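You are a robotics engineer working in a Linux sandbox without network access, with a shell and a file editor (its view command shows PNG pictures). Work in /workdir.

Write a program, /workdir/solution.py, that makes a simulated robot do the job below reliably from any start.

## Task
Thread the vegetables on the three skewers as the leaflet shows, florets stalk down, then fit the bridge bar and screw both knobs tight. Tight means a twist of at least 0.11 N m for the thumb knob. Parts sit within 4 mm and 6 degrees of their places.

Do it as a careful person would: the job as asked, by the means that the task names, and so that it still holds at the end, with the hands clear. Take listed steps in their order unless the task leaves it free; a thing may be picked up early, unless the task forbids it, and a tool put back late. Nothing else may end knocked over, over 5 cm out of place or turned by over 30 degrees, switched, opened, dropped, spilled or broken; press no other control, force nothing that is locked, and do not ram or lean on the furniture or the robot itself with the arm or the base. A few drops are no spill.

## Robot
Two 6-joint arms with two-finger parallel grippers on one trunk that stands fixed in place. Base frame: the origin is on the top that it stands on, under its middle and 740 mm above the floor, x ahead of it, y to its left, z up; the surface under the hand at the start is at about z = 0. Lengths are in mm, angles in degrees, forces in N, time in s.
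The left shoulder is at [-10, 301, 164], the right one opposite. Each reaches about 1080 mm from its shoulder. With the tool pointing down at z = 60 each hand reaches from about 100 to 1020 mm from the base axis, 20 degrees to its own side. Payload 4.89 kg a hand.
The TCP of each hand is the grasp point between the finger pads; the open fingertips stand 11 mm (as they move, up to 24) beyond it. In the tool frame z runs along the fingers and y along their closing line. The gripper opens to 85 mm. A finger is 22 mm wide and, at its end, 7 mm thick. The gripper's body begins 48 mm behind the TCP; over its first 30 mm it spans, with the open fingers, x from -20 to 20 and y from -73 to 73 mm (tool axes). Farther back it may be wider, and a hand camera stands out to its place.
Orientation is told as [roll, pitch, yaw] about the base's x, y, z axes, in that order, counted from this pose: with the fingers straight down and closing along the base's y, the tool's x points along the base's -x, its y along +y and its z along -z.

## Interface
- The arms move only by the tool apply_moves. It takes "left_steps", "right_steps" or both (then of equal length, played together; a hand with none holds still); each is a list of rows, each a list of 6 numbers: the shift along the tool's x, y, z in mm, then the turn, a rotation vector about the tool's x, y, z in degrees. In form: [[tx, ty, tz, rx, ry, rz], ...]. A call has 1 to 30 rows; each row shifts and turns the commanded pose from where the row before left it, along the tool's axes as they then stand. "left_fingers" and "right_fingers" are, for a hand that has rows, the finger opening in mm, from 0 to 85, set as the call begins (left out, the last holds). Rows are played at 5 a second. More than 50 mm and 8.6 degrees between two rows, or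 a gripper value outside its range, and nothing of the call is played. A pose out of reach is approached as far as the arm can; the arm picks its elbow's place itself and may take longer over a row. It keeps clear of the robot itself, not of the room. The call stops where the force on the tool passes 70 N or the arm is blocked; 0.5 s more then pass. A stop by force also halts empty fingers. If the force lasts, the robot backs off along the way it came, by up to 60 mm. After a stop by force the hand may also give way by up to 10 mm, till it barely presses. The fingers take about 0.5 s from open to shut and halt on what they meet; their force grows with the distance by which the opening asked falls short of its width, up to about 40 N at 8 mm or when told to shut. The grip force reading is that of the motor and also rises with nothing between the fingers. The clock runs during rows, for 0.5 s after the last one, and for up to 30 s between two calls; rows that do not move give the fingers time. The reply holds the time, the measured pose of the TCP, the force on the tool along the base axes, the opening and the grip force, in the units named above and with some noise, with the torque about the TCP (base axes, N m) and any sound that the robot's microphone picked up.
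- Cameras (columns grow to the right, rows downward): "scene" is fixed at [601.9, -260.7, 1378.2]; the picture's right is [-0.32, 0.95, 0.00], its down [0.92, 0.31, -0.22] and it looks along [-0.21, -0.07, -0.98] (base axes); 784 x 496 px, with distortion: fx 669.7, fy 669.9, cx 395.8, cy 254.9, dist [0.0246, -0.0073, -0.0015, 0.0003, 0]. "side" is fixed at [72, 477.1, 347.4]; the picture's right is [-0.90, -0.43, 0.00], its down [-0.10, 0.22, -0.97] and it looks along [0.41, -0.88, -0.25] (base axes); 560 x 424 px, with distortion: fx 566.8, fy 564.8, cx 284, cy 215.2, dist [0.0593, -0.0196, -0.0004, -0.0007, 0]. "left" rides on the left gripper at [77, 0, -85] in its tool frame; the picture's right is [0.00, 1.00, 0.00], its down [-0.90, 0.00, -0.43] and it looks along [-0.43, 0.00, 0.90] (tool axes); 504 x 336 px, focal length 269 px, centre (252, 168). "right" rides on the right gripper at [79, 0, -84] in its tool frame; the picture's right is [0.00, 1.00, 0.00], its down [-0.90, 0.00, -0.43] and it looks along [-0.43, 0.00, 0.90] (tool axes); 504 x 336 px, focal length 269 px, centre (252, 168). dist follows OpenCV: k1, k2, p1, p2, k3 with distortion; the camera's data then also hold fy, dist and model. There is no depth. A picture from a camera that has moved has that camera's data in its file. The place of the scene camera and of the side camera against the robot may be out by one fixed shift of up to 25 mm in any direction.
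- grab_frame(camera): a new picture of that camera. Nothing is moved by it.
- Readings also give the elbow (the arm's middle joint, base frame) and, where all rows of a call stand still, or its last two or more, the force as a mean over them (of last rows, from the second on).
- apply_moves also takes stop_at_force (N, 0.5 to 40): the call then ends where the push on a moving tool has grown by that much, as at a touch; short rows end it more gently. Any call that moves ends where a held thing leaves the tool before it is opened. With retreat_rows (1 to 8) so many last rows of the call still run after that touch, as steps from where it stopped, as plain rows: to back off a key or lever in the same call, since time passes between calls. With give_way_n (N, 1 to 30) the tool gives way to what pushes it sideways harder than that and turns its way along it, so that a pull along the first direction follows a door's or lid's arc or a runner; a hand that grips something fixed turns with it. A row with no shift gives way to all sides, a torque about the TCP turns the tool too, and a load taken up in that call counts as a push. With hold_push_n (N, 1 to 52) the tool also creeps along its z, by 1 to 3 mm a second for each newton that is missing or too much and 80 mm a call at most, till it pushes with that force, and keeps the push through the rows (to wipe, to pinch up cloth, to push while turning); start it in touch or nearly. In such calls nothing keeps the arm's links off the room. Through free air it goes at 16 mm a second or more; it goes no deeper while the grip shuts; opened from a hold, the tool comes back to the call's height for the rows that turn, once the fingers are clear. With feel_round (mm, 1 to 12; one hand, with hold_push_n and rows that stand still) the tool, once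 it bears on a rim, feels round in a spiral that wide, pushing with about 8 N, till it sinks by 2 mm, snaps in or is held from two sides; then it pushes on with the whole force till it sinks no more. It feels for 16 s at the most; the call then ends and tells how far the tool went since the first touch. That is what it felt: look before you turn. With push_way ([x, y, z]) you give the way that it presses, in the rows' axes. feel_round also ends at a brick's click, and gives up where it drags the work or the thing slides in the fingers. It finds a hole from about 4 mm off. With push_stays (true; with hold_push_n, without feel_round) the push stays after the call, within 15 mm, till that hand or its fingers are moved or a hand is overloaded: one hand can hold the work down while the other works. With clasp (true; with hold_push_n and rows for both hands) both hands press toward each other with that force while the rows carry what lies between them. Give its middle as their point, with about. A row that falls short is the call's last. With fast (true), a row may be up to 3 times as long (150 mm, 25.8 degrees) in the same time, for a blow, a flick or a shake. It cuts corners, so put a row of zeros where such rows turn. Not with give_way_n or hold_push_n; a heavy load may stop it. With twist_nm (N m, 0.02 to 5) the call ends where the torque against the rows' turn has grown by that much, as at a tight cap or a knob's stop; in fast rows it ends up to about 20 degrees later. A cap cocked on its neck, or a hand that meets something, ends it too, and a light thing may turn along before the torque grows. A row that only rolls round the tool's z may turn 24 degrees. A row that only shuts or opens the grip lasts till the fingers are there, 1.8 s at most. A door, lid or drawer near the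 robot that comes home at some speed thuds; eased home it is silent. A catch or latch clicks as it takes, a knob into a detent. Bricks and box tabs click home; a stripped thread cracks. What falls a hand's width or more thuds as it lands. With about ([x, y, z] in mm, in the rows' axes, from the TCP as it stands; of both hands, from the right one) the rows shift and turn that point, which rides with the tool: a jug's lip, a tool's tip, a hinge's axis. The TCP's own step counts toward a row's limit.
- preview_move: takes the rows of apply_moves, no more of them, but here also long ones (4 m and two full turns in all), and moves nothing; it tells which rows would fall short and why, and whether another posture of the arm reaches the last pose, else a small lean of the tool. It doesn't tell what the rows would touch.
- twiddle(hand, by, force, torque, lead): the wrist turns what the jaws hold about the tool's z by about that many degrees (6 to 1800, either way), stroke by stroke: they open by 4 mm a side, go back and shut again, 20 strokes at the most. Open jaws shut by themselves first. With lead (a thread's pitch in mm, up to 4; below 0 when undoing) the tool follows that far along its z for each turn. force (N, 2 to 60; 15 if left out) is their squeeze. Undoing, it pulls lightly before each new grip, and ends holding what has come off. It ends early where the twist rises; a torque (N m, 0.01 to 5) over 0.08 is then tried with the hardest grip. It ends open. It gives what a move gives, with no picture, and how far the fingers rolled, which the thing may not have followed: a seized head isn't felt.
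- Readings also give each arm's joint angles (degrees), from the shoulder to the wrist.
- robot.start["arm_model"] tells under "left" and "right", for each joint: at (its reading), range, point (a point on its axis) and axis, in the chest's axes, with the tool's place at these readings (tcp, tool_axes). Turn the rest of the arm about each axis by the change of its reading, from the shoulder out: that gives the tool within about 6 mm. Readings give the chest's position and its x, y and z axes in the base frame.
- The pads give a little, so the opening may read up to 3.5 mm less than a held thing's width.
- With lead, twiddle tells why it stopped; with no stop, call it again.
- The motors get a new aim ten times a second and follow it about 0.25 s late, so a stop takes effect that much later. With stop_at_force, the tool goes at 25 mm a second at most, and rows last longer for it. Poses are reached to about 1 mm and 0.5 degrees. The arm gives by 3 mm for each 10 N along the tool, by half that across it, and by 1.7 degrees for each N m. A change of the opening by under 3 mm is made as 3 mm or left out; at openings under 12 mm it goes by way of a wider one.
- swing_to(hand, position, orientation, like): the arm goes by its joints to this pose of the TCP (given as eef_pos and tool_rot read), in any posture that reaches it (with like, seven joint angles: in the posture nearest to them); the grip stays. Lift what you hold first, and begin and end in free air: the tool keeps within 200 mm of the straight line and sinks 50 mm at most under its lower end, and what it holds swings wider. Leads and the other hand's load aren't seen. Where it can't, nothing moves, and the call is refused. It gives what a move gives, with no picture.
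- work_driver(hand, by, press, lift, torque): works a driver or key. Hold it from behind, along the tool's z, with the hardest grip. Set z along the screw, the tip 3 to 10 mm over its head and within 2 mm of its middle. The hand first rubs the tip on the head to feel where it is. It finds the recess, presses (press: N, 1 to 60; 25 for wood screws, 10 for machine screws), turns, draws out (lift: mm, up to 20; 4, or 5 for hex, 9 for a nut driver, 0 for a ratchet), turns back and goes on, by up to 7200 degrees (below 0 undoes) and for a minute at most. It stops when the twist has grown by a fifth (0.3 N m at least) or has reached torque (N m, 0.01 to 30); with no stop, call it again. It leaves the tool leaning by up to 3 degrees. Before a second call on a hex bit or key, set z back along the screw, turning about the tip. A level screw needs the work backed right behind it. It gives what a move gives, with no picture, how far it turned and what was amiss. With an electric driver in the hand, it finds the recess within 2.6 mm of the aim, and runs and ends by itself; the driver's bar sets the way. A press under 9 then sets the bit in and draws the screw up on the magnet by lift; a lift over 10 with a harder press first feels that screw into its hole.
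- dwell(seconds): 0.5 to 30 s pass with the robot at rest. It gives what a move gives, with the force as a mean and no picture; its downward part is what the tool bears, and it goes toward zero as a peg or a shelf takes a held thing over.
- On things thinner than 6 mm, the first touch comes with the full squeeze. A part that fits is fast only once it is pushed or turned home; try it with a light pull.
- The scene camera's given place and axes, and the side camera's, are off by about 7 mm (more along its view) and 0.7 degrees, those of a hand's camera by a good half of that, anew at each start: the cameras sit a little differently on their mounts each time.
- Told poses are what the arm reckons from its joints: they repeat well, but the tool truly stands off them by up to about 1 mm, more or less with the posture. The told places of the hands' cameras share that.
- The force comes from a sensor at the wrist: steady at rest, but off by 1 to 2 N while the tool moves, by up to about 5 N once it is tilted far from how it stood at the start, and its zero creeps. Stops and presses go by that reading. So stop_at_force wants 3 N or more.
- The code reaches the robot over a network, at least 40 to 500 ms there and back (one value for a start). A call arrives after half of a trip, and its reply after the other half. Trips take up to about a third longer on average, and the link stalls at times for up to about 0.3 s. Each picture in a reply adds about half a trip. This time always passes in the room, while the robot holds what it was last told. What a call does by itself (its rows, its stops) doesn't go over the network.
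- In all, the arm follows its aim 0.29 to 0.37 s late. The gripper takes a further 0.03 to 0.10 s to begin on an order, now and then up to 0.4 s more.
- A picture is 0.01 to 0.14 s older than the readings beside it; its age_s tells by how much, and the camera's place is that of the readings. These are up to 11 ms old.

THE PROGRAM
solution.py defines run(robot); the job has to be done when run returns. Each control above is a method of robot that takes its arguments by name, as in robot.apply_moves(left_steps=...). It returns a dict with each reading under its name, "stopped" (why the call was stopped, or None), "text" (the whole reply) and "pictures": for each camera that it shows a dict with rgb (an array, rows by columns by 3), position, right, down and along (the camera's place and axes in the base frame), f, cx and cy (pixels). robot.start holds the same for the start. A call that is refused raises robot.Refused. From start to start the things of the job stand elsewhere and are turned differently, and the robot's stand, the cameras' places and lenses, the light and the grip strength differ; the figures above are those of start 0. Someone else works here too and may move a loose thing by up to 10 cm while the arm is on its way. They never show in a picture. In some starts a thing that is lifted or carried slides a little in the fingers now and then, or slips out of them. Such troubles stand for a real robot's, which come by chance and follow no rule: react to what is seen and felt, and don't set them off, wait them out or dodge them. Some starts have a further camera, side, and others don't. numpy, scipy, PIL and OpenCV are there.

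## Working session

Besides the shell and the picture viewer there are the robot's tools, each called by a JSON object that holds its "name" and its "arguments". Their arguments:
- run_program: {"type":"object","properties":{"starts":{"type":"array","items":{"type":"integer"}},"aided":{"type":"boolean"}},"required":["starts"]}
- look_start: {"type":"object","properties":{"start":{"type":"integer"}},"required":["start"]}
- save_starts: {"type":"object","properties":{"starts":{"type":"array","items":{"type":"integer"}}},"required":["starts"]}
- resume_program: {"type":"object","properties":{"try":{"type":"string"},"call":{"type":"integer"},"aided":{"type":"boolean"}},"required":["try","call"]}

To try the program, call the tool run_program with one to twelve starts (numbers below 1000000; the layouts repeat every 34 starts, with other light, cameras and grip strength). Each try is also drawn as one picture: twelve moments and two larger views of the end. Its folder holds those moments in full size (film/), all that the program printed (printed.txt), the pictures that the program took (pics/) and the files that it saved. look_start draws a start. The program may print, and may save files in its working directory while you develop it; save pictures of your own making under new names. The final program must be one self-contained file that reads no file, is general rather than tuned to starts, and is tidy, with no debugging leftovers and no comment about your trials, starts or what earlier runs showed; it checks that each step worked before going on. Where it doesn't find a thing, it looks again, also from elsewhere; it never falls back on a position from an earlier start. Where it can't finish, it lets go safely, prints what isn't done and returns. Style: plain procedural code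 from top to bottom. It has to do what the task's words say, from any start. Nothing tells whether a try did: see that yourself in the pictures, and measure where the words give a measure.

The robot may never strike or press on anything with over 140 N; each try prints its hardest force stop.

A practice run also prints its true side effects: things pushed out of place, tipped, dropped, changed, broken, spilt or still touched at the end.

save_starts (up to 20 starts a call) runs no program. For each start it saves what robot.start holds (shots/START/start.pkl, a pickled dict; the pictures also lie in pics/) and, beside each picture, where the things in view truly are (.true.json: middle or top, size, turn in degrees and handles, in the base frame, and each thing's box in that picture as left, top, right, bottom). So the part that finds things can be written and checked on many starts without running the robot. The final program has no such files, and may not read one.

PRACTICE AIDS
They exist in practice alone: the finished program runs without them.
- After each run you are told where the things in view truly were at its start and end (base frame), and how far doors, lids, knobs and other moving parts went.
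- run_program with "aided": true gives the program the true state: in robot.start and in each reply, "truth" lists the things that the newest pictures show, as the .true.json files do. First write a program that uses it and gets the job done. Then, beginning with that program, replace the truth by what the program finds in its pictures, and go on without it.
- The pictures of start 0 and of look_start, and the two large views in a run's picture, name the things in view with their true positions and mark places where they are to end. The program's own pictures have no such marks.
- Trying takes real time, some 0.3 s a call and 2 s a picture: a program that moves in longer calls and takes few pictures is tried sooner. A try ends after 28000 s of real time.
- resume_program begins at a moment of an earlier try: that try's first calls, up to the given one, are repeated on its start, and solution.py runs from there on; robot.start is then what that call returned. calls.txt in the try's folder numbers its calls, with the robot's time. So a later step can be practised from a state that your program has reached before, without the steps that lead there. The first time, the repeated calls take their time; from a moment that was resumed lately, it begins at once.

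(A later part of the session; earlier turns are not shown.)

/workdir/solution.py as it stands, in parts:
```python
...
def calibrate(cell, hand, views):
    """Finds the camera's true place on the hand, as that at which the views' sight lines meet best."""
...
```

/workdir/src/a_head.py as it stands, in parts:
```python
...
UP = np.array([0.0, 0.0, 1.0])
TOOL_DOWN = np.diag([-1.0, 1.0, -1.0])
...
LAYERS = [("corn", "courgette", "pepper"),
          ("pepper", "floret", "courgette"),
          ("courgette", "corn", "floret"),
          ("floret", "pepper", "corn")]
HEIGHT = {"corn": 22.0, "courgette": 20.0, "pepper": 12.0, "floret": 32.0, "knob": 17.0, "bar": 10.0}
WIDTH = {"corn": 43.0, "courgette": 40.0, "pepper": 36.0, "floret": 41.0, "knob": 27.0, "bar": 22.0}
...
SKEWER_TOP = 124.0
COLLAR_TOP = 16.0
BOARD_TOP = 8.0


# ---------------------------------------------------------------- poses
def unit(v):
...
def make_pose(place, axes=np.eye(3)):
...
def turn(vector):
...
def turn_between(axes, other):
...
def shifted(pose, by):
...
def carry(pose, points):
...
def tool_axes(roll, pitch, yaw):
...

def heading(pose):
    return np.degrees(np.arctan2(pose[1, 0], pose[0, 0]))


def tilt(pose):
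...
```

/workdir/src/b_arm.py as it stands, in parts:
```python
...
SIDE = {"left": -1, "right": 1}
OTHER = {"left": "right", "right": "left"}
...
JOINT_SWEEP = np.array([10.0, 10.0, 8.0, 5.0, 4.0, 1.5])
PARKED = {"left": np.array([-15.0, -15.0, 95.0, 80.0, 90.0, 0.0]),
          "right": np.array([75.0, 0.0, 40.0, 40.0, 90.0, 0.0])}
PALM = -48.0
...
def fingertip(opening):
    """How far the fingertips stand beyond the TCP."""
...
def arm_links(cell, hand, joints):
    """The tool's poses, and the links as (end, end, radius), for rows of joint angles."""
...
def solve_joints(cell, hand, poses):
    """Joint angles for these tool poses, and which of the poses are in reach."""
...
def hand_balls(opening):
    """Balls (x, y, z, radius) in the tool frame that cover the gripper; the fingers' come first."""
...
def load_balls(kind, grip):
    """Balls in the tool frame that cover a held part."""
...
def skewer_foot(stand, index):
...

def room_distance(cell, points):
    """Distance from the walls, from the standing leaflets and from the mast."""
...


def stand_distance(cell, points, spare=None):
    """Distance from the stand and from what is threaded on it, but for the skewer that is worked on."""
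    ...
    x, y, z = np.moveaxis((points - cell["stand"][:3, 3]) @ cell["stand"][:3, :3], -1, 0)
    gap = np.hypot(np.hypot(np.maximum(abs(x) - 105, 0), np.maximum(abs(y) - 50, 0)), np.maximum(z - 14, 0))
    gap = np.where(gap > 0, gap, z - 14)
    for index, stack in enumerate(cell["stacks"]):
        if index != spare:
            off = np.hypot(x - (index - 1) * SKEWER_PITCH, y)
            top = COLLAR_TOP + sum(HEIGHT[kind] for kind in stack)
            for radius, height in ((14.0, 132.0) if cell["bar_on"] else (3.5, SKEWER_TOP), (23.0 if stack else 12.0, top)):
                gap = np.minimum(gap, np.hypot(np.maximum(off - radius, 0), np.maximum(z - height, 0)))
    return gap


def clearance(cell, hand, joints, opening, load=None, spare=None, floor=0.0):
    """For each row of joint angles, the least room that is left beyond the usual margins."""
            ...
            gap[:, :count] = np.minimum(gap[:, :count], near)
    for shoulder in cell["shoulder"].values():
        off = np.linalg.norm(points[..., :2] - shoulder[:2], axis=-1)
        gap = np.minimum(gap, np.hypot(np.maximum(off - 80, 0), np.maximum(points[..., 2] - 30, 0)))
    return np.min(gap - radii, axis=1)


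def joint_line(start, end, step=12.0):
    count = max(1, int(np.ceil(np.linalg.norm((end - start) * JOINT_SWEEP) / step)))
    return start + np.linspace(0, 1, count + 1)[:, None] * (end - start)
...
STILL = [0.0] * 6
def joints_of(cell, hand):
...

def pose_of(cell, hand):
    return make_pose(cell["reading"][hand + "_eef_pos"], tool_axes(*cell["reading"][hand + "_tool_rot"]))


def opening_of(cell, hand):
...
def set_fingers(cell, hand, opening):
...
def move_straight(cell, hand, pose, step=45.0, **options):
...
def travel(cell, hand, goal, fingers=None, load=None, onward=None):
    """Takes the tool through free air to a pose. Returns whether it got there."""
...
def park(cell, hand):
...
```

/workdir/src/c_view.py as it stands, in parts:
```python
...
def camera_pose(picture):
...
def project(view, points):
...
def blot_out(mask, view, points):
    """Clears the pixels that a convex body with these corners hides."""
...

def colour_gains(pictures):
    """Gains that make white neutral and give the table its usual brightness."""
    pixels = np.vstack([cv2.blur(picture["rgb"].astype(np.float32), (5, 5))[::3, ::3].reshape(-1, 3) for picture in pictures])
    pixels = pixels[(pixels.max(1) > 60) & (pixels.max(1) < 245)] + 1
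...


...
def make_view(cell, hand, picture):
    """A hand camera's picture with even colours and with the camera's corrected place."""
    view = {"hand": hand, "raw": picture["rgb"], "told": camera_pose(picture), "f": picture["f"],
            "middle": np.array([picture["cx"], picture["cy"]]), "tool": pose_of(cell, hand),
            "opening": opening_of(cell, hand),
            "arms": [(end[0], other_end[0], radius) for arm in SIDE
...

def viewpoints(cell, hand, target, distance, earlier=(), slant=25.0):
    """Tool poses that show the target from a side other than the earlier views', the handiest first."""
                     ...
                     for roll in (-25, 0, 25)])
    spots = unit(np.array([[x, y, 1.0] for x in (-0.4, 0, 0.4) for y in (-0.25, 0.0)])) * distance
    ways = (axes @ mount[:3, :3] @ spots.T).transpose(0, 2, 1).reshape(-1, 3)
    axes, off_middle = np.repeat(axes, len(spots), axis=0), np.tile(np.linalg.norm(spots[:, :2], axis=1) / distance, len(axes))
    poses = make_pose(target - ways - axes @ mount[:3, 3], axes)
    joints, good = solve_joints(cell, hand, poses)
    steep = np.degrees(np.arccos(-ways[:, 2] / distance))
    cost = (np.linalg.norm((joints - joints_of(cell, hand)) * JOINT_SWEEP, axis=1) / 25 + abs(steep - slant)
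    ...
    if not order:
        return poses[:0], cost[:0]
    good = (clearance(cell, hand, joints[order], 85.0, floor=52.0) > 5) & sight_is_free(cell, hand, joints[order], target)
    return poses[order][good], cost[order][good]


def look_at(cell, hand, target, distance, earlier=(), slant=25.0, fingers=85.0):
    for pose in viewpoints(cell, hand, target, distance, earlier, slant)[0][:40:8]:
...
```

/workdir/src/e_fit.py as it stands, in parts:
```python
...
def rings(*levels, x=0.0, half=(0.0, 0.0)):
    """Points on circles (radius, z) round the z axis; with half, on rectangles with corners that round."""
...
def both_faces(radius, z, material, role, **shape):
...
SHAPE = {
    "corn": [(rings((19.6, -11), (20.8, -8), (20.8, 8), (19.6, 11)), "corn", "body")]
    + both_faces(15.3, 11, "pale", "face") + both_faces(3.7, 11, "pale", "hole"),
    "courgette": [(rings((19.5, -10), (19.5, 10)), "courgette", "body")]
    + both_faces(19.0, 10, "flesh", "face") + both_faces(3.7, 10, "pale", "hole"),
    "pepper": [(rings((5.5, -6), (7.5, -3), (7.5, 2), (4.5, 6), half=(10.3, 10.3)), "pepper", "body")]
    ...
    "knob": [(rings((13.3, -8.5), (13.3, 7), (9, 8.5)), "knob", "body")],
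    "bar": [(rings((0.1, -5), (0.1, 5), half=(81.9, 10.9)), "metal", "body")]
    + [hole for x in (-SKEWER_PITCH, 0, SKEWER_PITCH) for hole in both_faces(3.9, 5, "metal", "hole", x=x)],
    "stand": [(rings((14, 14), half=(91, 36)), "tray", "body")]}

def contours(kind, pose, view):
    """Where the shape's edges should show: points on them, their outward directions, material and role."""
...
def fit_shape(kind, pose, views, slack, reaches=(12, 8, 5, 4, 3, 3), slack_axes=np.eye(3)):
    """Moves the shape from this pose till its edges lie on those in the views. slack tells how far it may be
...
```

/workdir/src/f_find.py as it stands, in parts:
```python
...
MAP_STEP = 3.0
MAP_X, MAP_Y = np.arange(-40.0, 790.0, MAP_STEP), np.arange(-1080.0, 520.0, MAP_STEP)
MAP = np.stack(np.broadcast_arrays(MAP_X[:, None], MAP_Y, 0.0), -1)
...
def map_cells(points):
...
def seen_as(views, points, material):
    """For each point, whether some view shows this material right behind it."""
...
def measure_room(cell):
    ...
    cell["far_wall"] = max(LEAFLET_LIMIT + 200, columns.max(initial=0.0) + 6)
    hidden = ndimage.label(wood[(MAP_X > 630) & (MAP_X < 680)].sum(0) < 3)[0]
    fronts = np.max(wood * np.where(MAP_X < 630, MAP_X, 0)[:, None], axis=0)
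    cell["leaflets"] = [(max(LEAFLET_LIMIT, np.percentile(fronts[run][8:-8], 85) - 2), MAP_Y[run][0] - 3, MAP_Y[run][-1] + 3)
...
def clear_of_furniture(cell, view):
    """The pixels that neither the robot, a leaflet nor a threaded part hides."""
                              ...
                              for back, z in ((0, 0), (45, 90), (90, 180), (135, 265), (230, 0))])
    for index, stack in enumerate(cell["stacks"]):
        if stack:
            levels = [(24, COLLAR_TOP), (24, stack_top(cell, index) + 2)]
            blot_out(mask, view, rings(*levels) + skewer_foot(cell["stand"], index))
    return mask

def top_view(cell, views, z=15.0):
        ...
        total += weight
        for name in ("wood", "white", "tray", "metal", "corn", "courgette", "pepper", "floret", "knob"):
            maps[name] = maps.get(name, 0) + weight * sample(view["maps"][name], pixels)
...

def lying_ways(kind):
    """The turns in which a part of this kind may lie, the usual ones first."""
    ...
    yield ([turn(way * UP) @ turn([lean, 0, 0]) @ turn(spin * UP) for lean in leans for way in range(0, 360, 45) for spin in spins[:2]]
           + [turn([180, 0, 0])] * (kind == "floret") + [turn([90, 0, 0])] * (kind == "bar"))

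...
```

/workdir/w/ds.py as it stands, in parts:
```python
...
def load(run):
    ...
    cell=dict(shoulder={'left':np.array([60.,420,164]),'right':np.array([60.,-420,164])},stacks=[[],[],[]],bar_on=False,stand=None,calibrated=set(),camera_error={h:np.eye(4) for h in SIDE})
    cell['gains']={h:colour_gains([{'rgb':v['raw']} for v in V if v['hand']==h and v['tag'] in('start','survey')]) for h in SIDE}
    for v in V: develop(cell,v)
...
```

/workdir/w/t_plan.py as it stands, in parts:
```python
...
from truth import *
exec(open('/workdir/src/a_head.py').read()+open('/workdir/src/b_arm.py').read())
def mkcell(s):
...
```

View /workdir/w/a.png

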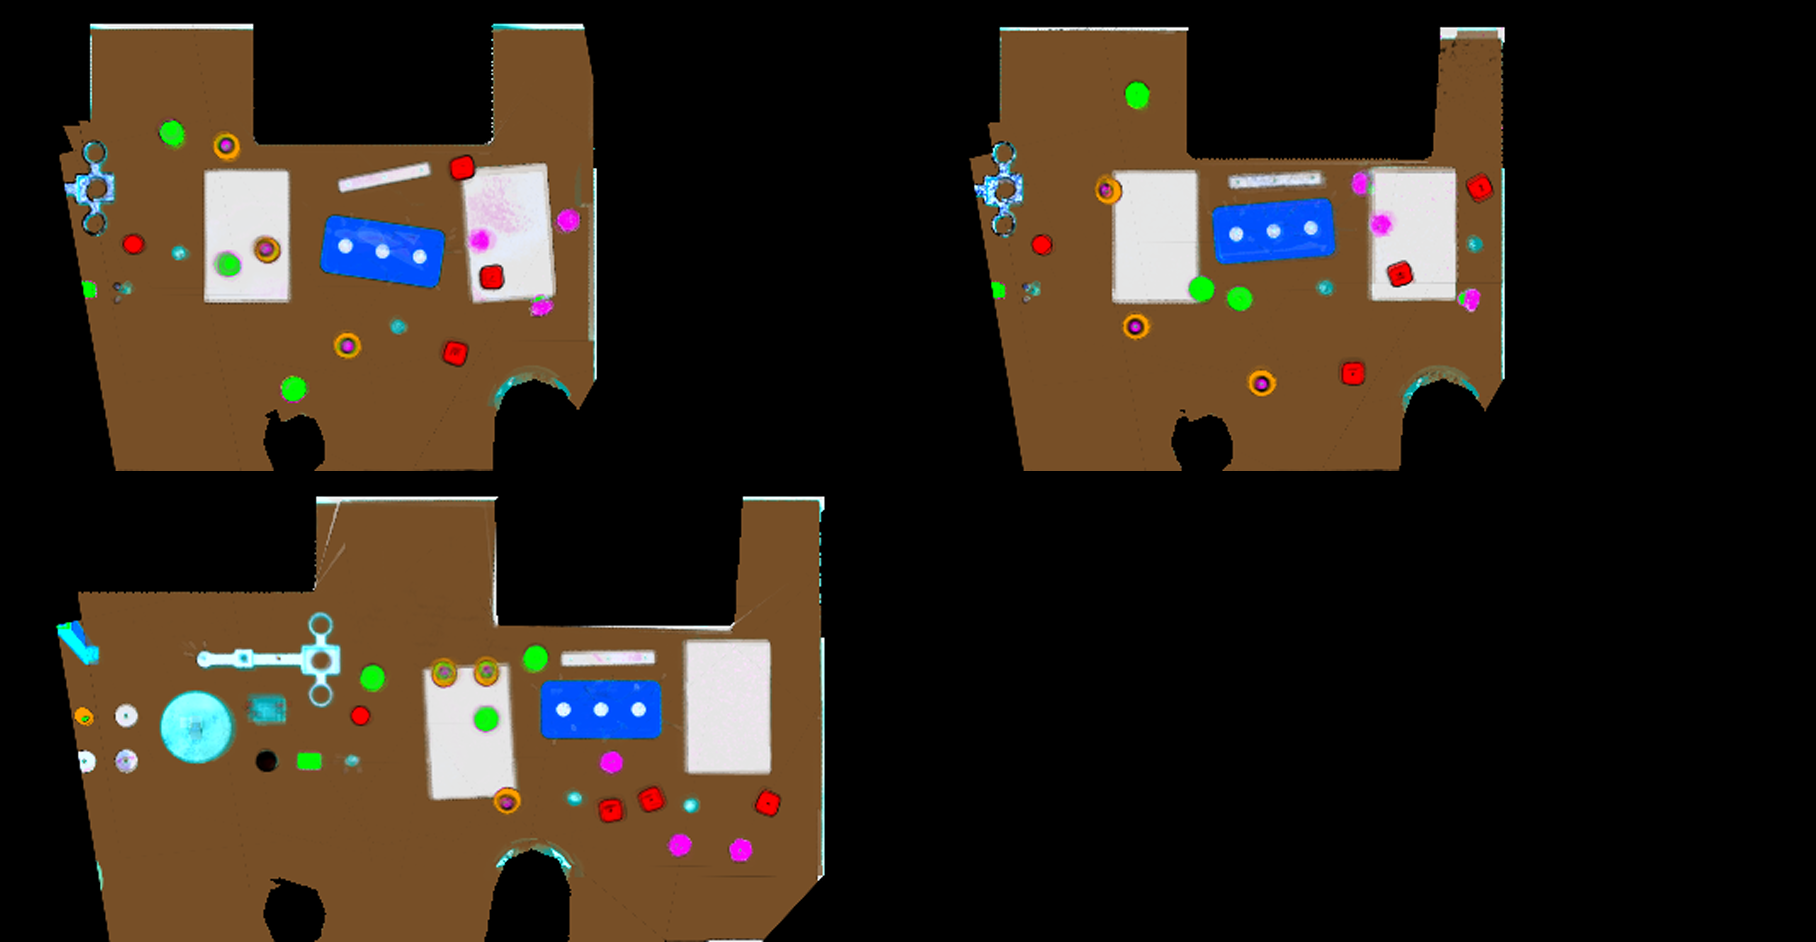

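```bash
cd /workdir; python - <<'E'
s=open('src/f_find.py').read()
s=s.replace('''    hidden = ndimage.label(wood[(MAP_X > 630) & (MAP_X < 680)].sum(0) < 3)[0]
''','''    hidden = ndimage.label((wood[(MAP_X > 630) & (MAP_X < 680)].sum(0) < 3) & (MAP_Y > cell["side_wall"]))[0]
''')
s=s.replace('''    for index, stack in enumerate(cell["stacks"]):
        if stack:
            levels = [(24, COLLAR_TOP), (24, stack_top(cell, index) + 2)]
            blot_out(mask, view, rings(*levels) + skewer_foot(cell["stand"], index))
''','''    for shoulder in cell["shoulder"].values():
        blot_out(mask, view, rings((79, 0), (79, 22)) + shoulder * [1, 1, 0])
    for index, stack in enumerate(cell["stacks"]):
        if stack:
            blot_out(mask, view, rings((23, COLLAR_TOP), (23, stack_top(cell, index))) + skewer_foot(cell["stand"], index))
    if cell["bar_on"]:
        blot_out(mask, view, carry(cell["stand"], rings((3, 100), (3, 132), half=(82, 12))))
''')
s=s.replace('''"metal", "corn", "courgette", "pepper"''','''"metal", "corn", "courgette", "peel", "flesh", "pepper"''')
s=s.replace(''' + [turn([90, 0, 0])] * (kind == "bar"))''',''')''')
s=s.replace('''def lying_ways(kind):''','''def note_parts(cell, chart, kinds):
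    """Brings the list of loose parts up to date with what the map shows."""
    for kind in kinds:
        found = candidates(chart, kind)[:8]
        known = [part for part in cell["parts"] if part["kind"] == kind]
        cell["parts"] = [part for part in cell["parts"] if part["kind"] != kind]
        for part in known:
            in_sight = ndimage.minimum_filter(chart["seen"], 17)[map_cells(part["pose"][:3, 3])] > 0.15
            if not in_sight or any(distance(part["pose"], pose) < 25 for pose, _ in found):
                cell["parts"].append(part)
        for pose, score in found:
            if all(distance(part["pose"], pose) >= 25 for part in known):
                cell["parts"].append({"kind": kind, "pose": pose, "score": score, "failures": 0})


def measure_stand(cell, views):
    """Finds the stand by its tray's outline, where it was or else anywhere in the views. Returns whether it did."""
    views = [dict(view, free=clear_of_furniture(cell, view)) for view in views]
    for guess in ("as before", "anew"):
        roughs = [cell["stand"]] if guess == "as before" else [pose for pose, _ in candidates(top_view(cell, views), "stand")[:1]]
        for rough in roughs:
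            if rough is not None:
                pose, scores = fit_shape("stand", rough, views, [20, 20, 0.01, 0.01, 0.01, 10], (20, 12, 6, 3, 3))
                if scores["all"] > 0.68:
                    cell["stand"] = make_pose(pose[:3, 3] * [1, 1, 0], turn((heading(pose) % 180 - 180) * UP))
                    return True
    return False


def lying_ways(kind):''')
open('src/f_find.py','w').write(s)

s=open('src/e_fit.py').read()
s=s.replace('''    "bar": [(rings((0.1, -5), (0.1, 5), half=(81.9, 10.9)), "metal", "body")]
''','''    "bar": both_faces(0.1, 5, "metal", "face", half=(81.9, 10.9))
''')
s=s.replace('''def contours(kind''','''def corners_of(kind, pose):
    return carry(pose, np.vstack([points for points, _, _ in SHAPE[kind]]))


def contours(kind''')
open('src/e_fit.py','w').write(s)

s=open('src/a_head.py').read()
s=s.replace('''def heading(pose):''','''def distance(pose, other):
    """How far apart two poses are, seen from above."""
    return np.linalg.norm(pose[:2, 3] - other[:2, 3])


def heading(pose):''')
open('src/a_head.py','w').write(s)

s=open('src/b_arm.py').read()
s=s.replace('''def room_distance(''','''def stack_top(cell, index):
    return COLLAR_TOP + sum(HEIGHT[kind] for kind in cell["stacks"][index])


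def room_distance(''')
s=s.replace('''    gap = np.hypot(np.hypot(np.maximum(abs(x) - 105, 0), np.maximum(abs(y) - 50, 0)), np.maximum(z - 14, 0))
    gap = np.where(gap > 0, gap, z - 14)
''','''    outside = np.maximum(abs(x) - 101, abs(y) - 46)
    gap = np.hypot(outside, np.maximum(z - 10, 0)) - 4
    gap = np.where(outside < 0, np.minimum(gap, z - TRAY_FLOOR), gap)
''')
s=s.replace('''            top = COLLAR_TOP + sum(HEIGHT[kind] for kind in stack)
            for radius, height in ((14.0, 132.0) if cell["bar_on"] else (3.5, SKEWER_TOP), (23.0 if stack else 12.0, top)):
''','''            skewer = (14.0, SKEWER_TOP + 8) if cell["bar_on"] else (3.5, SKEWER_TOP)
            for radius, height in (skewer, (23.0 if stack else 12.0, stack_top(cell, index))):
''')
s=s.replace('''def pose_of(cell''','''def as_if_parked(cell, hand):
    return dict(cell, reading=dict(cell["reading"], **{hand + "_joint angles": np.insert(PARKED[hand], 2, 0)}))


def feasible(cell, hand, poses, opening, load=None, spare=None, floor=0.0):
    """The room that is left at each of these tool poses; far below 0 where one is out of reach."""
    joints, reached = solve_joints(cell, hand, poses)
    room = np.full(len(joints), -999.0)
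    if reached.any():
        room[reached] = clearance(cell, hand, joints[reached], opening, load, spare, floor)
    return room.reshape(np.shape(poses)[:-2])


def pose_of(cell''')
open('src/b_arm.py','w').write(s)
s=open('src/a_head.py').read()
s=s.replace("BOARD_TOP = 8.0\n","BOARD_TOP = 8.0\nTRAY_FLOOR = 4.0\n")
open('src/a_head.py','w').write(s)

s=open('src/c_view.py').read()
s=s.replace('''"middle": np.array([picture["cx"], picture["cy"]]), "tool": pose_of(cell, hand),
            "opening": opening_of(cell, hand),''','''"middle": np.array([picture["cx"], picture["cy"]]), "opening": opening_of(cell, hand),
            "tool": camera_pose(picture) @ np.linalg.inv(cell["mount"][hand]),''')
a=s.index('def look_at(')
s=s[:a]+'''def look_at(cell, hand, target, distance, earlier=(), slant=25.0, fingers=85.0, load=None):
    for pose in viewpoints(cell, hand, target, distance, earlier, slant)[:40:8]:
        if travel(cell, hand, pose, fingers, load):
            return look(cell, hand)
    return None


'''
s=s.replace("        return poses[:0], cost[:0]\n","        return poses[:0]\n").replace("    return poses[order][good], cost[order][good]\n","    return poses[order][good]\n")
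s=s.replace("target, distance, earlier","target, away, earlier").replace("(-0.25, 0.0)])) * distance","(-0.25, 0.0)])) * away").replace("axis=1) / distance, len","axis=1) / away, len").replace("-ways[:, 2] / distance","-ways[:, 2] / away")
open('src/c_view.py','w').write(s)
E
cat > src/g_survey.py <<'E'
# ---------------------------------------------------------------- looking round

def begin(robot):
    start = robot.start
    cell = {"robot": robot, "reading": start, "stand": None, "stacks": [[], [], []], "bar_on": False, "parts": [],
            "hand": None, "hold": None, "calibrated": set(), "camera_error": {hand: np.eye(4) for hand in SIDE},
            "shoulder": {hand: np.add(start["arm_model"][hand]["point"][0], start["chest position"]) for hand in SIDE},
            "gains": {hand: colour_gains([start["pictures"][hand]["rgb"]]) for hand in SIDE}}
    cell["mount"] = {hand: np.linalg.inv(pose_of(cell, hand)) @ camera_pose(start["pictures"][hand]) for hand in SIDE}
    cell["survey"] = [make_view(cell, hand, start["pictures"][hand]) for hand in SIDE]
    links = arm_links(cell, "right", joints_of(cell, "right"))[1]
    cell["arm_extent"] = min(min(end[0, 1], other_end[0, 1]) - radius for end, other_end, radius in links)
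    measure_room(cell)
    return cell


def take_over(cell, hand):
    """Gives this hand the table, with the other arm out of its way."""
    if not (park(cell, OTHER[hand]) or park(cell, hand) and park(cell, OTHER[hand])):
        return False
    cell["hand"] = hand
    return True


def scan(cell, hand, targets, away, slant=10.0):
    views = []
    for target in targets:
        view = look_at(cell, hand, np.array(target, float), away, slant=slant)
        if view is not None:
            views.append(view)
    return views


def learn_camera(cell, hand):
    """Looks at the stand with the hand turned several ways, to learn its camera's place and colours."""
    views = []
    for roll, pitch, yaw, z in ((0, -10, 0, 250), (0, -5, -55, 230), (22, 0, -20, 210), (0, 20, 0, 200), (-22, 0, 20, 210), (0, -5, 55, 230)):
        place = cell["stand"][:3, 3] + [-pitch - 20, -2 * roll, z]
        if travel(cell, hand, make_pose(place, tool_axes(roll, pitch, 0) @ turn(yaw * UP)), 85):
            views.append(look(cell, hand))
    own = views + [view for view in cell["survey"] if view["hand"] == hand]
    cell["gains"][hand] = colour_gains([view["raw"] for view in own])
    return calibrate(cell, hand, own) and measure_stand(cell, views)


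def use_hand(cell, hand):
    return take_over(cell, hand) and (hand in cell["calibrated"] or learn_camera(cell, hand))


def survey(cell, again=0):
    """Looks over the table from the left to the wall, each time again from other places, and notes all that it shows."""
    views, y = [], 250.0 - 70 * (again % 3)
    columns = [(470, 200), (560, 330, 140), (400, 130, 600)][again % 3]
    while True:
        hand = "left" if y > -470 and (y > -250 or cell["side_wall"] > -700) else "right"
        if take_over(cell, hand):
            row = scan(cell, hand, [(x, y, 0) for x in columns], 330 if again else 400, 20 if again else 10)
            views, cell["survey"], columns = views + row, cell["survey"] + row, columns[::-1]
            measure_room(cell)
        if y < cell["side_wall"] + 130:
            break
        y = max(y - 240, cell["side_wall"] + 100)
    if not (views and measure_stand(cell, views)):
        return False
    main = "left" if cell["stand"][1, 3] > -330 else "right"
    if not use_hand(cell, main):
        return False
    measure_room(cell)
    cell["chart"] = top_view(cell, views)
    note_parts(cell, cell["chart"], HEIGHT)
    return True


def look_round(cell, kind, place):
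    """Looks from two sides for a part that was moved or dropped near this place."""
    views = []
    for away in (340, 300):
        view = look_at(cell, cell["hand"], place * [1, 1, 0], away, views, slant=18)
        views += [view] if view else []
    if views:
        measure_stand(cell, views)
        note_parts(cell, top_view(cell, views), [kind])


E
cat > src/h_grasp.py <<'E'
# ---------------------------------------------------------------- taking a part

GRIP_OPENING = {"corn": 38.5, "courgette": 35.0, "pepper": 32.5, "floret": 35.0, "knob": 18.0, "bar": 14.0}
GRIP_DEPTH = {"corn": 8.5, "courgette": 7.5, "pepper": 3.5, "floret": 6.0, "knob": 5.5, "bar": 2.5}
MOST_LEAN = 55.0
LIFT = 70.0


def closing_lines(kind, pose):
    """The directions, square to the part's hole and nearly level, along which the fingers can close on it."""
    if kind in ("pepper", "bar"):
        angles = np.arange(90, 450, 90 if kind == "pepper" else 180)
    else:
        angles = np.degrees(np.arctan2(-pose[2, 0], pose[2, 1])) + np.arange(0, 360, 15)
    lines = turn(angles[:, None] * UP)[:, :, 0] @ pose[:3, :3].T
    return lines[abs(lines[:, 2]) < 0.45]


def finger_points(opening):
    tip = fingertip(WIDTH["corn"] if opening > 45 else opening - 14)
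    return np.array([(x, side * (opening / 2 + out), tip - back) for side in (-1, 1) for x in (-11.5, 0, 11.5)
                     for out, back in ((0, 0), (8.5, 0), (14, 12), (22, 34))])


def open_to_view(views, points):
    """For each point, whether some view shows bare table, board or tray behind it, with the point above that."""
    z = points[..., 2]
    return ((seen_as(views, points, "wood") & (z > 1.5)) | (seen_as(views, points, "white") & (z > BOARD_TOP + 1.5))
            | (seen_as(views, points, "tray") & (z > TRAY_FLOOR + 1.5)) | (z > 46))


def grasp_choices(kind, pose):
    """Tool poses that would take the part, with their way of approach, their lean to the hole, and their costs."""
    choices = []
    for line in closing_lines(kind, pose):
        up = unit(UP - line[2] * line)
        along_hole = np.degrees(np.arctan2(np.cross(up, pose[:3, 2]) @ line, up @ pose[:3, 2]))
        leans = [0, 10, -10, 20, -20, 30, -30, 42, -42, MOST_LEAN, -MOST_LEAN] + [along_hole] * (2 < abs(along_hole) < 60)
        for lean in leans:
            z = -turn(lean * line) @ up
            axes = np.c_[np.cross(line, z), line, z]
            askew = (lean - along_hole + 180) % 360 - 180
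            slides = (0, 22, -22) if kind == "bar" else (0,)
            for slide, short in itertools.product(slides, (0, 1.5, 3, 5, 8)):
                aside = -np.sign(axes[2, 0]) * min(abs(lean) / 8, 5.5)
                place = pose[:3, 3] + (slide * pose[:3, 0] if kind == "bar" else 2.0 * (kind == "floret") * pose[:3, 2])
                depth = GRIP_DEPTH[kind] - short
                if depth > -2.5 * min(abs(lean) / 20, 1):
                    tool = make_pose(place - axes @ [aside, 0, fingertip(WIDTH[kind]) - depth], axes)
                    cost = 0.04 * abs(lean) + 0.08 * abs(askew) + 0.5 * short + 0.1 * abs(slide) + 8 * abs(line[2])
                    choices.append((tool, up, askew, cost))
    return [np.array(column) for column in zip(*choices)]


def over_clutter(cell, poses, balls, below):
    """For each tool pose, whether one of these balls comes lower than that over something other than bare table or board."""
    points = carry(poses, balls[:, :3])
    bare = ndimage.minimum_filter(cell["chart"]["wood"] + cell["chart"]["white"], 7) > 0.6
    for part in cell["parts"]:
        bare &= np.linalg.norm(MAP[..., :2] - part["pose"][:2, 3], axis=-1) > 30
    return np.any((points[..., 2] - balls[:, 3] < below) & ~bare[map_cells(points)], axis=-1)


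def plan_grasps(cell, hand, kind, pose, index, views=()):
    """The best ways to take the part, as (cost, tool pose, way of approach, opening)."""
    choices = grasp_choices(kind, pose)
    if not choices:
        return []
    tools, ups, askews, costs = choices
    steps = np.round(askews / 5) * 5
    for step in set(steps):
        grip = make_pose([0, 0, fingertip(WIDTH[kind]) - GRIP_DEPTH[kind]], turn([0, -step, 0]) @ TOOL_DOWN)
        costs[steps == step] += 0 if plan_threading(cell, hand, kind, grip, index) else 8
    plans = []
    for extra in (14.0, 8.0):
        opening = WIDTH[kind] + extra
        points = carry(tools, finger_points(opening))
        total = costs + (14 - extra) / 4 + 4 * over_clutter(cell, tools, hand_balls(opening)[12:], 30)
        total += 1000 * (points[..., 2].min(1) < 1.5)
        if views:
            total += 2.5 * np.sum(~open_to_view(views, points), axis=1)
        best = [k for k in np.argsort(total) if total[k] < 60][:500]
        if best:
            path = shifted(tools[best][:, None], ups[best][:, None] * np.array([0, 0.5, 1])[:, None] * LIFT)
            room = feasible(cell, hand, path, opening, floor=-15.0).min(1)
            plans += [(total[k] + 0.1 * max(8 - left, 0), tools[k], ups[k], opening) for k, left in zip(best, room) if left > -3]
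    now = joints_of(cell, hand)
    plans.sort(key=lambda plan: plan[0] + np.linalg.norm((solve_joints(cell, hand, plan[1])[0] - now) * JOINT_SWEEP) / 400)
    return plans


def choose_hand(cell, part, index):
    costs = {}
    for hand in SIDE:
        plans = plan_grasps(as_if_parked(cell, OTHER[hand]), hand, part["kind"], part["pose"], index)
        costs[hand] = (plans[0][0] if plans else 100) + 3 * (hand != cell["hand"]) + 12 * part.get(hand + " failed", 0)
    return min(costs, key=costs.get)


def examine(cell, hand, part):
    """Looks at the part closely from two sides and measures its pose. Returns the views, or None if it isn't there."""
    kind, views = part["kind"], []
    for _ in range(2):
        view = look_at(cell, hand, part["pose"][:3, 3], 220 if kind == "bar" else 185, views)
        views += [view] if view else []
    if not views:
        return None
    near = [pose for pose, _ in candidates(top_view(cell, views), kind) if distance(pose, part["pose"]) < 25]
    pose, score = measure_part(kind, near[0], views) if near else (None, 0)
    if score < 0.56:
        return None
    part["pose"] = pose
    return views


def holds(cell, hand, kind):
    return opening_of(cell, hand) > GRIP_OPENING[kind] - 6 and cell["reading"][hand + "_grip_force"] > 2.5


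def close_on(cell, hand, kind):
    """Closes the fingers just enough to hold the part without bruising it. Returns whether they found it."""
    for tighter in (0.0, 1.5, 3.0):
        if tighter:
            set_fingers(cell, hand, opening_of(cell, hand) + 4)
        play(cell, hand, [STILL] * 5, GRIP_OPENING[kind] - tighter)
        if cell["reading"][hand + "_grip_force"] > 6:
            return abs(opening_of(cell, hand) - WIDTH[kind] + 1.5) < 6
    return False


def fit_in_hand(kind, grip, view, reaches=(6, 4, 3, 3)):
    tool = view["tool"]
    pose, scores = fit_shape(kind, tool @ grip, [view], [4, 1, 3, 0.7, 5, 1.5], reaches, tool[:3, :3])
    return np.linalg.inv(tool) @ pose, scores["all"]


def note_hold(cell, hand, part):
    """Measures how the part sits in the fingers while it still lies on the table, where its height is sure."""
    kind, view = part["kind"], look(cell, hand)
    grip = np.linalg.inv(view["tool"]) @ part["pose"]
    square = unit(grip[:3, 2] * [1, 0, 1])
    across = np.array([0.0, 1.0, 0.0])
    grip = make_pose(grip[:3, 3] * [1, 0, 1], np.c_[np.cross(across, square), across, square])
    pose = fit_shape(kind, view["tool"] @ grip, [view], [2, 2, 0.05, 0.1, 0.1, 0.5], (6, 4, 3, 3))[0]
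    grip = np.linalg.inv(view["tool"]) @ pose
    seen, score = fit_in_hand(kind, grip, view)
    cell["hold"] = {"hand": hand, "kind": kind, "grip": grip, "first grip": grip, "first seen": seen, "first score": score}


def check_hold(cell, view):
    """Follows the part if it has slid in the fingers. Returns whether it is still held."""
    hold = cell["hold"]
    kind, first = hold["kind"], hold["first seen"]
    if not holds(cell, hold["hand"], kind):
        return False
    seen, score = fit_in_hand(kind, first, view)
    if score < hold["first score"] - 0.1:
        for x, z, lean in itertools.product((-6, 0, 6), (-3, 3, 9), (-20, 0, 20)):
            other = fit_in_hand(kind, make_pose(first[:3, 3] + [x, 0, z], turn([0, lean, 0]) @ first[:3, :3]), view, (12, 8, 5, 3, 3))
            if other[1] > score:
                seen, score = other
    before, now = [project(view, corners_of(kind, view["tool"] @ grip)) for grip in (first, seen)]
    slid = np.linalg.norm(now - before, axis=1).mean() > 1.5
    hold["grip"] = seen @ np.linalg.inv(first) @ hold["first grip"] if slid else hold["first grip"]
    return True


def take(cell, hand, part, index):
    """Picks the part up. Returns whether the hand then holds it."""
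    kind, views = part["kind"], examine(cell, hand, part)
    if views is None:
        return False
    plans = plan_grasps(cell, hand, kind, part["pose"], index, views)
    for _, tool, up, opening in plans[:40:5]:
        if travel(cell, hand, shifted(tool, LIFT * up), opening, onward=tool[None]):
            break
    else:
        return False
    views.append(look(cell, hand))
    if fit_shape(kind, part["pose"], views[-1:], [1, 1, 1, 1, 1, 1], (4, 3))[1]["all"] < 0.4:
        return False
    before, part["pose"] = part["pose"], settle(kind, part["pose"], views)
    tool = shifted(tool, part["pose"][:3, 3] - before[:3, 3])
    stopped = move_straight(cell, hand, shifted(tool, 6 * up), 6, stop_at_force=6) or move_straight(cell, hand, tool, 3, stop_at_force=6)
    if (not stopped or np.linalg.norm(pose_of(cell, hand)[:3, 3] - tool[:3, 3]) < 2.5) and close_on(cell, hand, kind):
        note_hold(cell, hand, part)
        cell["parts"] = [other for other in cell["parts"] if other is not part]
    else:
        set_fingers(cell, hand, opening)
    move_straight(cell, hand, shifted(pose_of(cell, hand), LIFT * up), 20)
    return cell["hold"] is not None


def put_down(cell):
    """Sets the held part down on bare table near the stand, as nearly upright as the hand can lean."""
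    hand, kind, grip = [cell["hold"][name] for name in ("hand", "kind", "grip")]
    askew = np.degrees(np.arctan2(-grip[0, 2], -grip[2, 2]))
    axes = turn(np.arange(0, 360, 20)[:, None] * UP) @ TOOL_DOWN @ turn([0, -np.clip(askew, -MOST_LEAN, MOST_LEAN), 0])
    bare = cell["chart"]["wood"] > 0.8
    for part in cell["parts"]:
        bare &= np.linalg.norm(MAP[..., :2] - part["pose"][:2, 3], axis=-1) > (85 if part["kind"] == "bar" else 25)
    bare &= (stand_distance(cell, MAP + 20 * UP) > 25) & (room_distance(cell, MAP) > 50) & (MAP[..., 0] > 90)
    room = np.minimum(ndimage.distance_transform_edt(bare) * MAP_STEP, 95 if kind == "bar" else 60)
    score = room - 0.08 * np.linalg.norm(MAP - cell["stand"][:3, 3], axis=-1) + 100 * (room > 30)
    load, opening = load_balls(kind, grip), WIDTH[kind] + 12
    for spot in peaks(score, 60, 40)[:25]:
        tools = make_pose(MAP[spot] - axes @ grip[:3, 3], axes)
        lowest = np.minimum(corners_of(kind, tools @ grip)[..., 2].min(1), carry(tools, finger_points(opening))[..., 2].min(1) - 1)
        tools = shifted(tools, -lowest[:, None] * UP)
        left = np.minimum(feasible(cell, hand, tools, opening, floor=-15.0), feasible(cell, hand, shifted(tools, LIFT * UP), opening, load))
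        left -= 50 * over_clutter(cell, tools, np.vstack([hand_balls(opening), load]), 30)
        order = np.argsort(np.linalg.norm((solve_joints(cell, hand, tools)[0] - joints_of(cell, hand)) * JOINT_SWEEP, axis=1))
        for tool in [tools[k] for k in order if left[k] > 3][:2]:
            if travel(cell, hand, shifted(tool, LIFT * UP), load=load, onward=tool[None]) or not holds(cell, hand, kind):
                if holds(cell, hand, kind):
                    move_straight(cell, hand, shifted(tool, -1.5 * UP), 5, stop_at_force=4)
                place = (pose_of(cell, hand) @ grip)[:3, 3]
                set_fingers(cell, hand, opening)
                move_straight(cell, hand, shifted(pose_of(cell, hand), LIFT * UP), 20)
                cell["hold"] = None
                return place
    return None


E
cat > src/i_thread.py <<'E'
# ---------------------------------------------------------------- threading

ENTERED = {"knob": 4.2}
PROBES = [(0.0, 0.0)] + [(radius * np.cos(angle), radius * np.sin(angle)) for radius, count in ((1.5, 6), (2.9, 12))
                         for angle in np.arange(count) * 2 * np.pi / count]


def on_skewer(cell, index, z, spin=0.0):
    """A part's pose on a skewer, with its middle at this height and turned by so much against the stand."""
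    return make_pose(skewer_foot(cell["stand"], index) + z * UP, cell["stand"][:3, :3] @ turn(spin * UP))


def seat_height(cell, kind, index):
    if kind == "knob":
        return SKEWER_TOP + HEIGHT[kind] / 2 - 5.5
    return stack_top(cell, index) + HEIGHT[kind] / 2


def plan_threading(cell, hand, kind, grip, index):
    """The ways to bring the held part down a skewer, as (its turn against the stand, its lowest height), best first."""
    askew = np.degrees(np.arccos(np.clip(-grip[2, 2], -1, 1)))
    if askew > {"knob": 4.0, "bar": 31.0}.get(kind, MOST_LEAN + 3):
        return []
    spins = np.arange(0, 360, {"bar": 180, "pepper": 90}.get(kind, 15))
    above = SKEWER_TOP + HEIGHT[kind] / 2
    palm = (np.linalg.inv(grip) @ [0, 0, PALM + 5, 1])[2] / max(grip[2, 2] ** 2, 0.3)
    lowest = max(seat_height(cell, kind, index), SKEWER_TOP - palm) + np.array([0, 12, 25])
    heights = np.r_[np.minimum(lowest, above), above, above + 35]
    tools = np.array([[on_skewer(cell, index, z, spin) for z in heights] for spin in spins]) @ np.linalg.inv(grip)
    room = feasible(dict(cell, bar_on=False), hand, tools, WIDTH[kind] + 10, spare=index)
    plans = [(3 * abs(np.sin(np.radians(spin))) + 2 * level + 0.2 * max(8 - left[level:].min(), 0)
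              + abs(solve_joints(cell, hand, tool[3])[0][0, 5]) / 120, spin, heights[level])
             for spin, left, tool in zip(spins, room, tools) for level in range(3) if left[level:].min() > -1]
    return [plan[1:] for plan in sorted(plans)]


def sight_skewer(cell, index, spin):
    """From above the skewer, measures the stand and the held part in one view. Returns whether both are as needed."""
    hold = cell["hold"]
    hand, kind = hold["hand"], hold["kind"]
    for _ in range(3):
        before, load = cell["stand"], load_balls(kind, hold["grip"])
        tool = on_skewer(cell, index, SKEWER_TOP + HEIGHT[kind] / 2 + 30, spin) @ np.linalg.inv(hold["grip"])
        if not travel(cell, hand, shifted(tool, tool[:3, 0] * [20, 20, 0]), load=load):
            return False
        view = look(cell, hand)
        if not check_hold(cell, view):
            return False
        blot_out(view["free"], view, corners_of(kind, view["tool"] @ hold["grip"]))
        if not measure_stand(cell, [view]):
            view = look_at(cell, hand, before[:3, 3], 380, slant=10, fingers=None, load=load)
            if view is None or not measure_stand(cell, [view]):
                return False
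        elif distance(before, cell["stand"]) < 15 and abs(heading(before) - heading(cell["stand"])) < 10:
            return True
    return False


def enter(cell, index, spin, probes):
    """Lowers the held part onto the skewer, trying spots round the measured one. Returns whether the tip went in."""
    hand, kind, grip = [cell["hold"][name] for name in ("hand", "kind", "grip")]
    touching = on_skewer(cell, index, SKEWER_TOP + HEIGHT[kind] / 2, spin) @ np.linalg.inv(grip)
    ways = unit(touching[:3, :2].T * [1, 1, 0])
    if move_straight(cell, hand, shifted(touching, 14 * UP), 12, stop_at_force=8):
        return False
    for probe in probes:
        aim = shifted(touching, np.array(probe) @ ways)
        move_straight(cell, hand, shifted(aim, 4 * UP), 6, stop_at_force=5)
        if np.linalg.norm(pose_of(cell, hand)[:2, 3] - aim[:2, 3]) > 0.35:
            move_straight(cell, hand, shifted(aim, 3 * UP), 6, stop_at_force=5)
        move_straight(cell, hand, shifted(aim, -9 * UP), 1.5, stop_at_force=4)
        depth = touching[2, 3] - pose_of(cell, hand)[2, 3]
        if not holds(cell, hand, kind):
            return False
        if depth > ENTERED.get(kind, 7.0):
            return True
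        move_straight(cell, hand, shifted(pose_of(cell, hand), (max(depth, 0) + 4) * UP))
    return False


def let_go(cell):
    """Opens the fingers a little and draws them up, clear of the skewers."""
    hand, kind = cell["hold"]["hand"], cell["hold"]["kind"]
    set_fingers(cell, hand, opening_of(cell, hand) + 10)
    tool = pose_of(cell, hand)
    move_straight(cell, hand, shifted(tool, (SKEWER_TOP + 62 - tool[2, 3]) * UP), 15)
    cell["hold"] = None


def height_on_skewer(cell, kind, index, view):
    """At what height the view shows a part of this kind on the skewer, or None."""
    best, best_score = None, 0.4
    for z in np.arange(seat_height(cell, kind, index), SKEWER_TOP + 12, 12):
        pose, scores = fit_shape(kind, on_skewer(cell, index, z), [view], [0.7, 0.7, 5, 1, 1, 10], (8, 5, 3, 3))
        score = scores.get("face", scores.get("body", 0))
        if score > best_score:
            best, best_score = pose[2, 3], score + 0.1
    return best


def slide_down(cell, index, lowest):
    """Guides the entered part down the skewer as far as the hand can follow, and lets it go."""
    hand, grip = cell["hold"]["hand"], cell["hold"]["grip"]
    tool = pose_of(cell, hand)
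    move_straight(cell, hand, shifted(tool, (lowest - (tool @ grip)[2, 3]) * UP), 4, stop_at_force=6, give_way_n=3)
    let_go(cell)


def screw_knob(cell, index):
    hand = cell["hold"]["hand"]
    for _ in range(6):
        cell["reading"] = cell["robot"].twiddle(hand=hand, by=720, lead=1.0, torque=0.15)
        if cell["reading"]["stopped"]:
            break
    cell["hold"]["kind"] = "knob"
    let_go(cell)
    return True


def thread(cell, index):
    """Puts the held part on a skewer. Returns whether it was let go there."""
    hand, kind = cell["hold"]["hand"], cell["hold"]["kind"]
    for probes in (PROBES[:7], PROBES):
        for spin, lowest in plan_threading(cell, hand, kind, cell["hold"]["grip"], index)[:9:3]:
            if sight_skewer(cell, index, spin) or not holds(cell, hand, kind):
                break
        else:
            return False
        plans = [plan for plan in plan_threading(cell, hand, kind, cell["hold"]["grip"], index) if plan[0] == spin]
        if plans and holds(cell, hand, kind) and enter(cell, index, spin, probes):
            if kind == "knob":
                return screw_knob(cell, index)
            slide_down(cell, index, plans[0][1])
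            return True
        if not holds(cell, hand, kind):
            return False
        move_straight(cell, hand, shifted(pose_of(cell, hand), 20 * UP))
    return False


E
cat > src/j_job.py <<'E'
# ---------------------------------------------------------------- the job

def next_part(cell, kind):
    parts = [part for part in cell["parts"] if part["kind"] == kind and part["failures"] < 4]
    return min(parts, default=None, key=lambda part: 600 * part["failures"] + distance(part["pose"], cell["stand"]) - 400 * part["score"])


def fit_part(cell, kind, index):
    """Gets one part of this kind onto the skewer, whatever that takes. Returns whether it is there."""
    searches = 0
    for _ in range(12):
        part = next_part(cell, kind)
        if part is None or part["failures"] > searches:
            searches += 1
            if searches > 3:
                return False
            survey(cell, searches)
            continue
        hand = choose_hand(cell, part, index)
        if not (use_hand(cell, hand) and take(cell, hand, part, index)):
            part["failures"] += 1
            part[hand + " failed"] = part.get(hand + " failed", 0) + 0.25
            look_round(cell, kind, part["pose"][:3, 3])
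            continue
        if thread(cell, index):
            if kind == "knob" or height_on_skewer(cell, kind, index, look(cell, hand)) is not None:
                return True
        if cell["hold"] and holds(cell, hand, kind):
            place = put_down(cell)
            if place is None:
                return False
        else:
            place, cell["hold"] = pose_of(cell, hand)[:3, 3], None
        look_round(cell, kind, place)
    return False


def do_job(cell):
    """Returns what could not be done, or None."""
    if not any(survey(cell, again) for again in range(3)):
        return "the stand was not found"
    for number, layer in enumerate(LAYERS, 1):
        for index, kind in enumerate(layer):
            if not fit_part(cell, kind, index):
                return f"the {kind} of layer {number} is not threaded, nor is anything after it"
            cell["stacks"][index].append(kind)
    if not fit_part(cell, "bar", 1):
        return "the bridge bar and the knobs are not fitted"
    cell["bar_on"] = True
    for index, side in ((0, "left"), (2, "right")):
        if not fit_part(cell, "knob", index):
            return f"the {side} knob is not tight"
    return None


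def run(robot):
    cell = begin(robot)
    left_undone = do_job(cell)
    print("Not done: " + left_undone if left_undone else "Done.")
E
sed -i 's/def colour_gains(pictures):/def colour_gains(images):/; s/cv2.blur(picture\["rgb"\].astype(np.float32), (5, 5))\[::3, ::3\].reshape(-1, 3) for picture in pictures/cv2.blur(image.astype(np.float32), (5, 5))[::3, ::3].reshape(-1, 3) for image in images/' src/c_view.py
sed -i "s/colour_gains(\[{'rgb':v\['raw'\]} for v/colour_gains([v['raw'] for v/" w/ds.py
cat > w/z_dev.py <<'E'


# ======== DEV LOGGING (not part of the final program)
import pickle,time,functools
np.set_printoptions(precision=1,suppress=True,linewidth=200)
LOG=dict(views=[],truth=None,notes=[]);STACK=[];CELL=[None];TRUTH=[None]
KIND={'corn':'corn','pepp':'pepper','cour':'courgette','core':'floret','thum':'knob','brid':'bar','roas':'stand'}
def _near(kind,p):
    c=[t for t in TRUTH[0] or [] if KIND.get(t['name'][:4])==kind]
    if not c: return ''
    t=min(c,key=lambda t:np.linalg.norm(np.array(t['centre'])-p));e=np.array(p)-t['centre']
    return ' err %s true tilt %s yaw %s'%(e,t['tilt'],t['yaw'])
def _say(*a): print('%4d'%CELL[0]['reading']['t'],' '*len(STACK),*a,flush=True)
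def look(cell,hand):
    r=cell['robot'].grab_frame(camera=hand);TRUTH[0]=r.get('truth')
    v=make_view(cell,hand,r['pictures'][hand])
    LOG['views'].append(dict({a:b for a,b in v.items() if a in('hand','raw','told','f','middle','tool','opening','arms')},tag='/'.join(STACK),all=r.get('truth'),t=cell['reading']['t'],
        stacks=[list(s) for s in cell['stacks']],stand=cell['stand'],hold=dict(cell['hold']) if cell['hold'] else None,job=LOG.get('job')))
    v['n']=len(LOG['views'])-1
    return v
def _wrap(name,after=None,before=None):
    f=globals()[name]
    def g(*a,**k):
        if before: before(*a,**k)
        STACK.append(name)
        try: r=f(*a,**k)
        finally: STACK.pop()
        if after:
            s=after(r,*a,**k)
            if s: _say(name,s)
        return r
    globals()[name]=g
def _p(P): return '%s tilt %.1f yaw %.1f'%(P[:3,3],tilt(P),heading(P))
def _g(G): return '%s askew %.1f'%(G[:3,3],np.degrees(np.arctan2(-G[0,2],-G[2,2])))
def _rd(cell,h): r=cell['reading'];return 'w %s %sN F %s'%(r[h+'_gripper_width'],r[h+'_grip_force'],r[h+'_wrist_force'])
_wrap('survey',lambda r,cell,*a:'%s wall %s leaflets %s parts %s'%(r,cell['side_wall'],np.array(cell['leaflets']).round().tolist(),{k:sum(p['kind']==k for p in cell['parts']) for k in HEIGHT}))
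_wrap('learn_camera',lambda r,cell,h:'%s %s %s %s'%(h,r,cell['camera_error'][h][:3,3],turn_between(np.eye(3),cell['camera_error'][h][:3,:3]).round(2).tolist()))
_wrap('measure_stand',lambda r,cell,v:('%s'%_p(cell['stand'])+_near('stand',cell['stand'][:3,3]+62*UP) if r else 'FAILED')+' v%s'%v[-1].get('n'))
_wrap('measure_part',lambda r,kind,rough,v:'%s %s score %.2f v%s'%(kind,_p(r[0]),r[1],[x.get('n') for x in v])+_near(kind,r[0][:3,3]))
_wrap('fit_part',lambda r,cell,kind,i:'' if r else 'FAILED',lambda cell,kind,i:(LOG.update(job=(kind,i)),_say('=== %s on %d'%(kind,i))))
_wrap('take',lambda r,cell,h,part,i:'%s %s %s'%(h,'ok' if r else 'FAILED %s'%_p(part['pose']),_rd(cell,h)))
_wrap('examine',lambda r,*a:'' if r else 'NOT THERE')
_wrap('note_hold',lambda r,cell,h,part:'%s score %.2f seen %s v%d'%(_g(cell['hold']['grip']),cell['hold']['first score'],_g(cell['hold']['first seen']),len(LOG['views'])-1))
_wrap('check_hold',lambda r,cell,v:('LOST' if not r else ('SLID %s'%_g(cell['hold']['grip']) if cell['hold']['grip'] is not cell['hold']['first grip'] else 'same')+_near(cell['hold']['kind'],(v['tool']@cell['hold']['grip'])[:3,3])))
_wrap('enter',lambda r,cell,i,spin,pr:'%s spin %s %s'%(r,spin,' '.join(LOG.pop('pecks',[]))))
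_wrap('height_on_skewer',lambda r,cell,kind,i,v:'%s (seat %.1f) v%s'%(r and round(r,1),seat_height(cell,kind,i),v.get('n'))+_near(kind,on_skewer(cell,i,seat_height(cell,kind,i))[:3,3]))
_wrap('put_down',lambda r,cell:'%s'%r)
_wrap('look_round',lambda r,cell,kind,p:'%s'%[(q['pose'][:2,3].round().tolist(),round(float(q['score']),2),q['failures']) for q in cell['parts'] if q['kind']==kind])
_wrap('slide_down');_wrap('sight_skewer',lambda r,*a:'' if r else 'FAILED');_wrap('screw_knob',lambda r,*a:'%s'%r)
_play=play
def play(cell,hand,rows,fingers=None,**o):
    r=_play(cell,hand,rows,fingers,**o)
    if STACK and STACK[-1]=='enter' and o.get('stop_at_force')==4:
        P=pose_of(cell,hand)@cell['hold']['grip'];i=LOG['job'][1];d=(P[:3,3]-skewer_foot(cell['stand'],i))@cell['stand'][:3,:3]
        LOG.setdefault('pecks',[]).append('(%.1f,%.1f)%.1f'%(d[0],d[1],SKEWER_TOP+HEIGHT[cell['hold']['kind']]/2-d[2]))
    elif STACK and STACK[-1]=='slide_down' and 'stop_at_force' in o: _say('down to',(pose_of(cell,hand)@cell['hold']['grip'])[:3,3],_rd(cell,hand),(r or '')[:60])
    elif r: _say('STOP',STACK[-1:],pose_of(cell,hand)[:3,3],_rd(cell,hand),r[:140])
    if 'heard' in cell['reading']: _say('HEARD',cell['reading']['heard'])
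    return r
_begin=begin
def begin(robot):
    cell=CELL[0]=_begin(robot);LOG['truth']=robot.start.get('truth')
    for v in cell['survey']: LOG['views'].append(dict({a:b for a,b in v.items() if a in('hand','raw','told','f','middle','tool','opening','arms')},tag='start'))
    for name in('twiddle',):
        def f(_f=getattr(robot,name),**k):
            r=_f(**k);h=k['hand'];_say('twiddle',k['by'],r[h+'_eef_pos'],r[h+'_tool_rot'],r[h+'_gripper_width'],r[h+'_torque'],r['stopped'],[(a,b) for a,b in r.items() if not a.startswith(('left','right','chest','stopped')) and a not in('text','truth','pictures','t')]);return r
        try: setattr(robot,name,f)
        except Exception as e: print(e)
    return cell
_run=run
def run(robot):
    t0=time.time()
    try: _run(robot)
    finally:
        c=CELL[0];LOG['cell']={k:c[k] for k in c if k not in('robot','survey','chart')};LOG['cell']['reading']={k:v for k,v in c['reading'].items() if k not in('pictures',)}
        pickle.dump(LOG,open('views.pkl','wb'));print('real %d s cpu %d s'%(time.time()-t0,time.process_time()))
        print('\n'*40)
E
cat > w/build.sh <<'E'
cd /workdir; if [ "$1" = final ]; then cat src/[a-y]_*.py > solution.py; else cat src/[a-y]_*.py w/z_dev.py $1 > solution.py; fi; python -m py_compile solution.py && wc -l solution.py
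E
sh w/build.sh
```

```text
1475 solution.py
```

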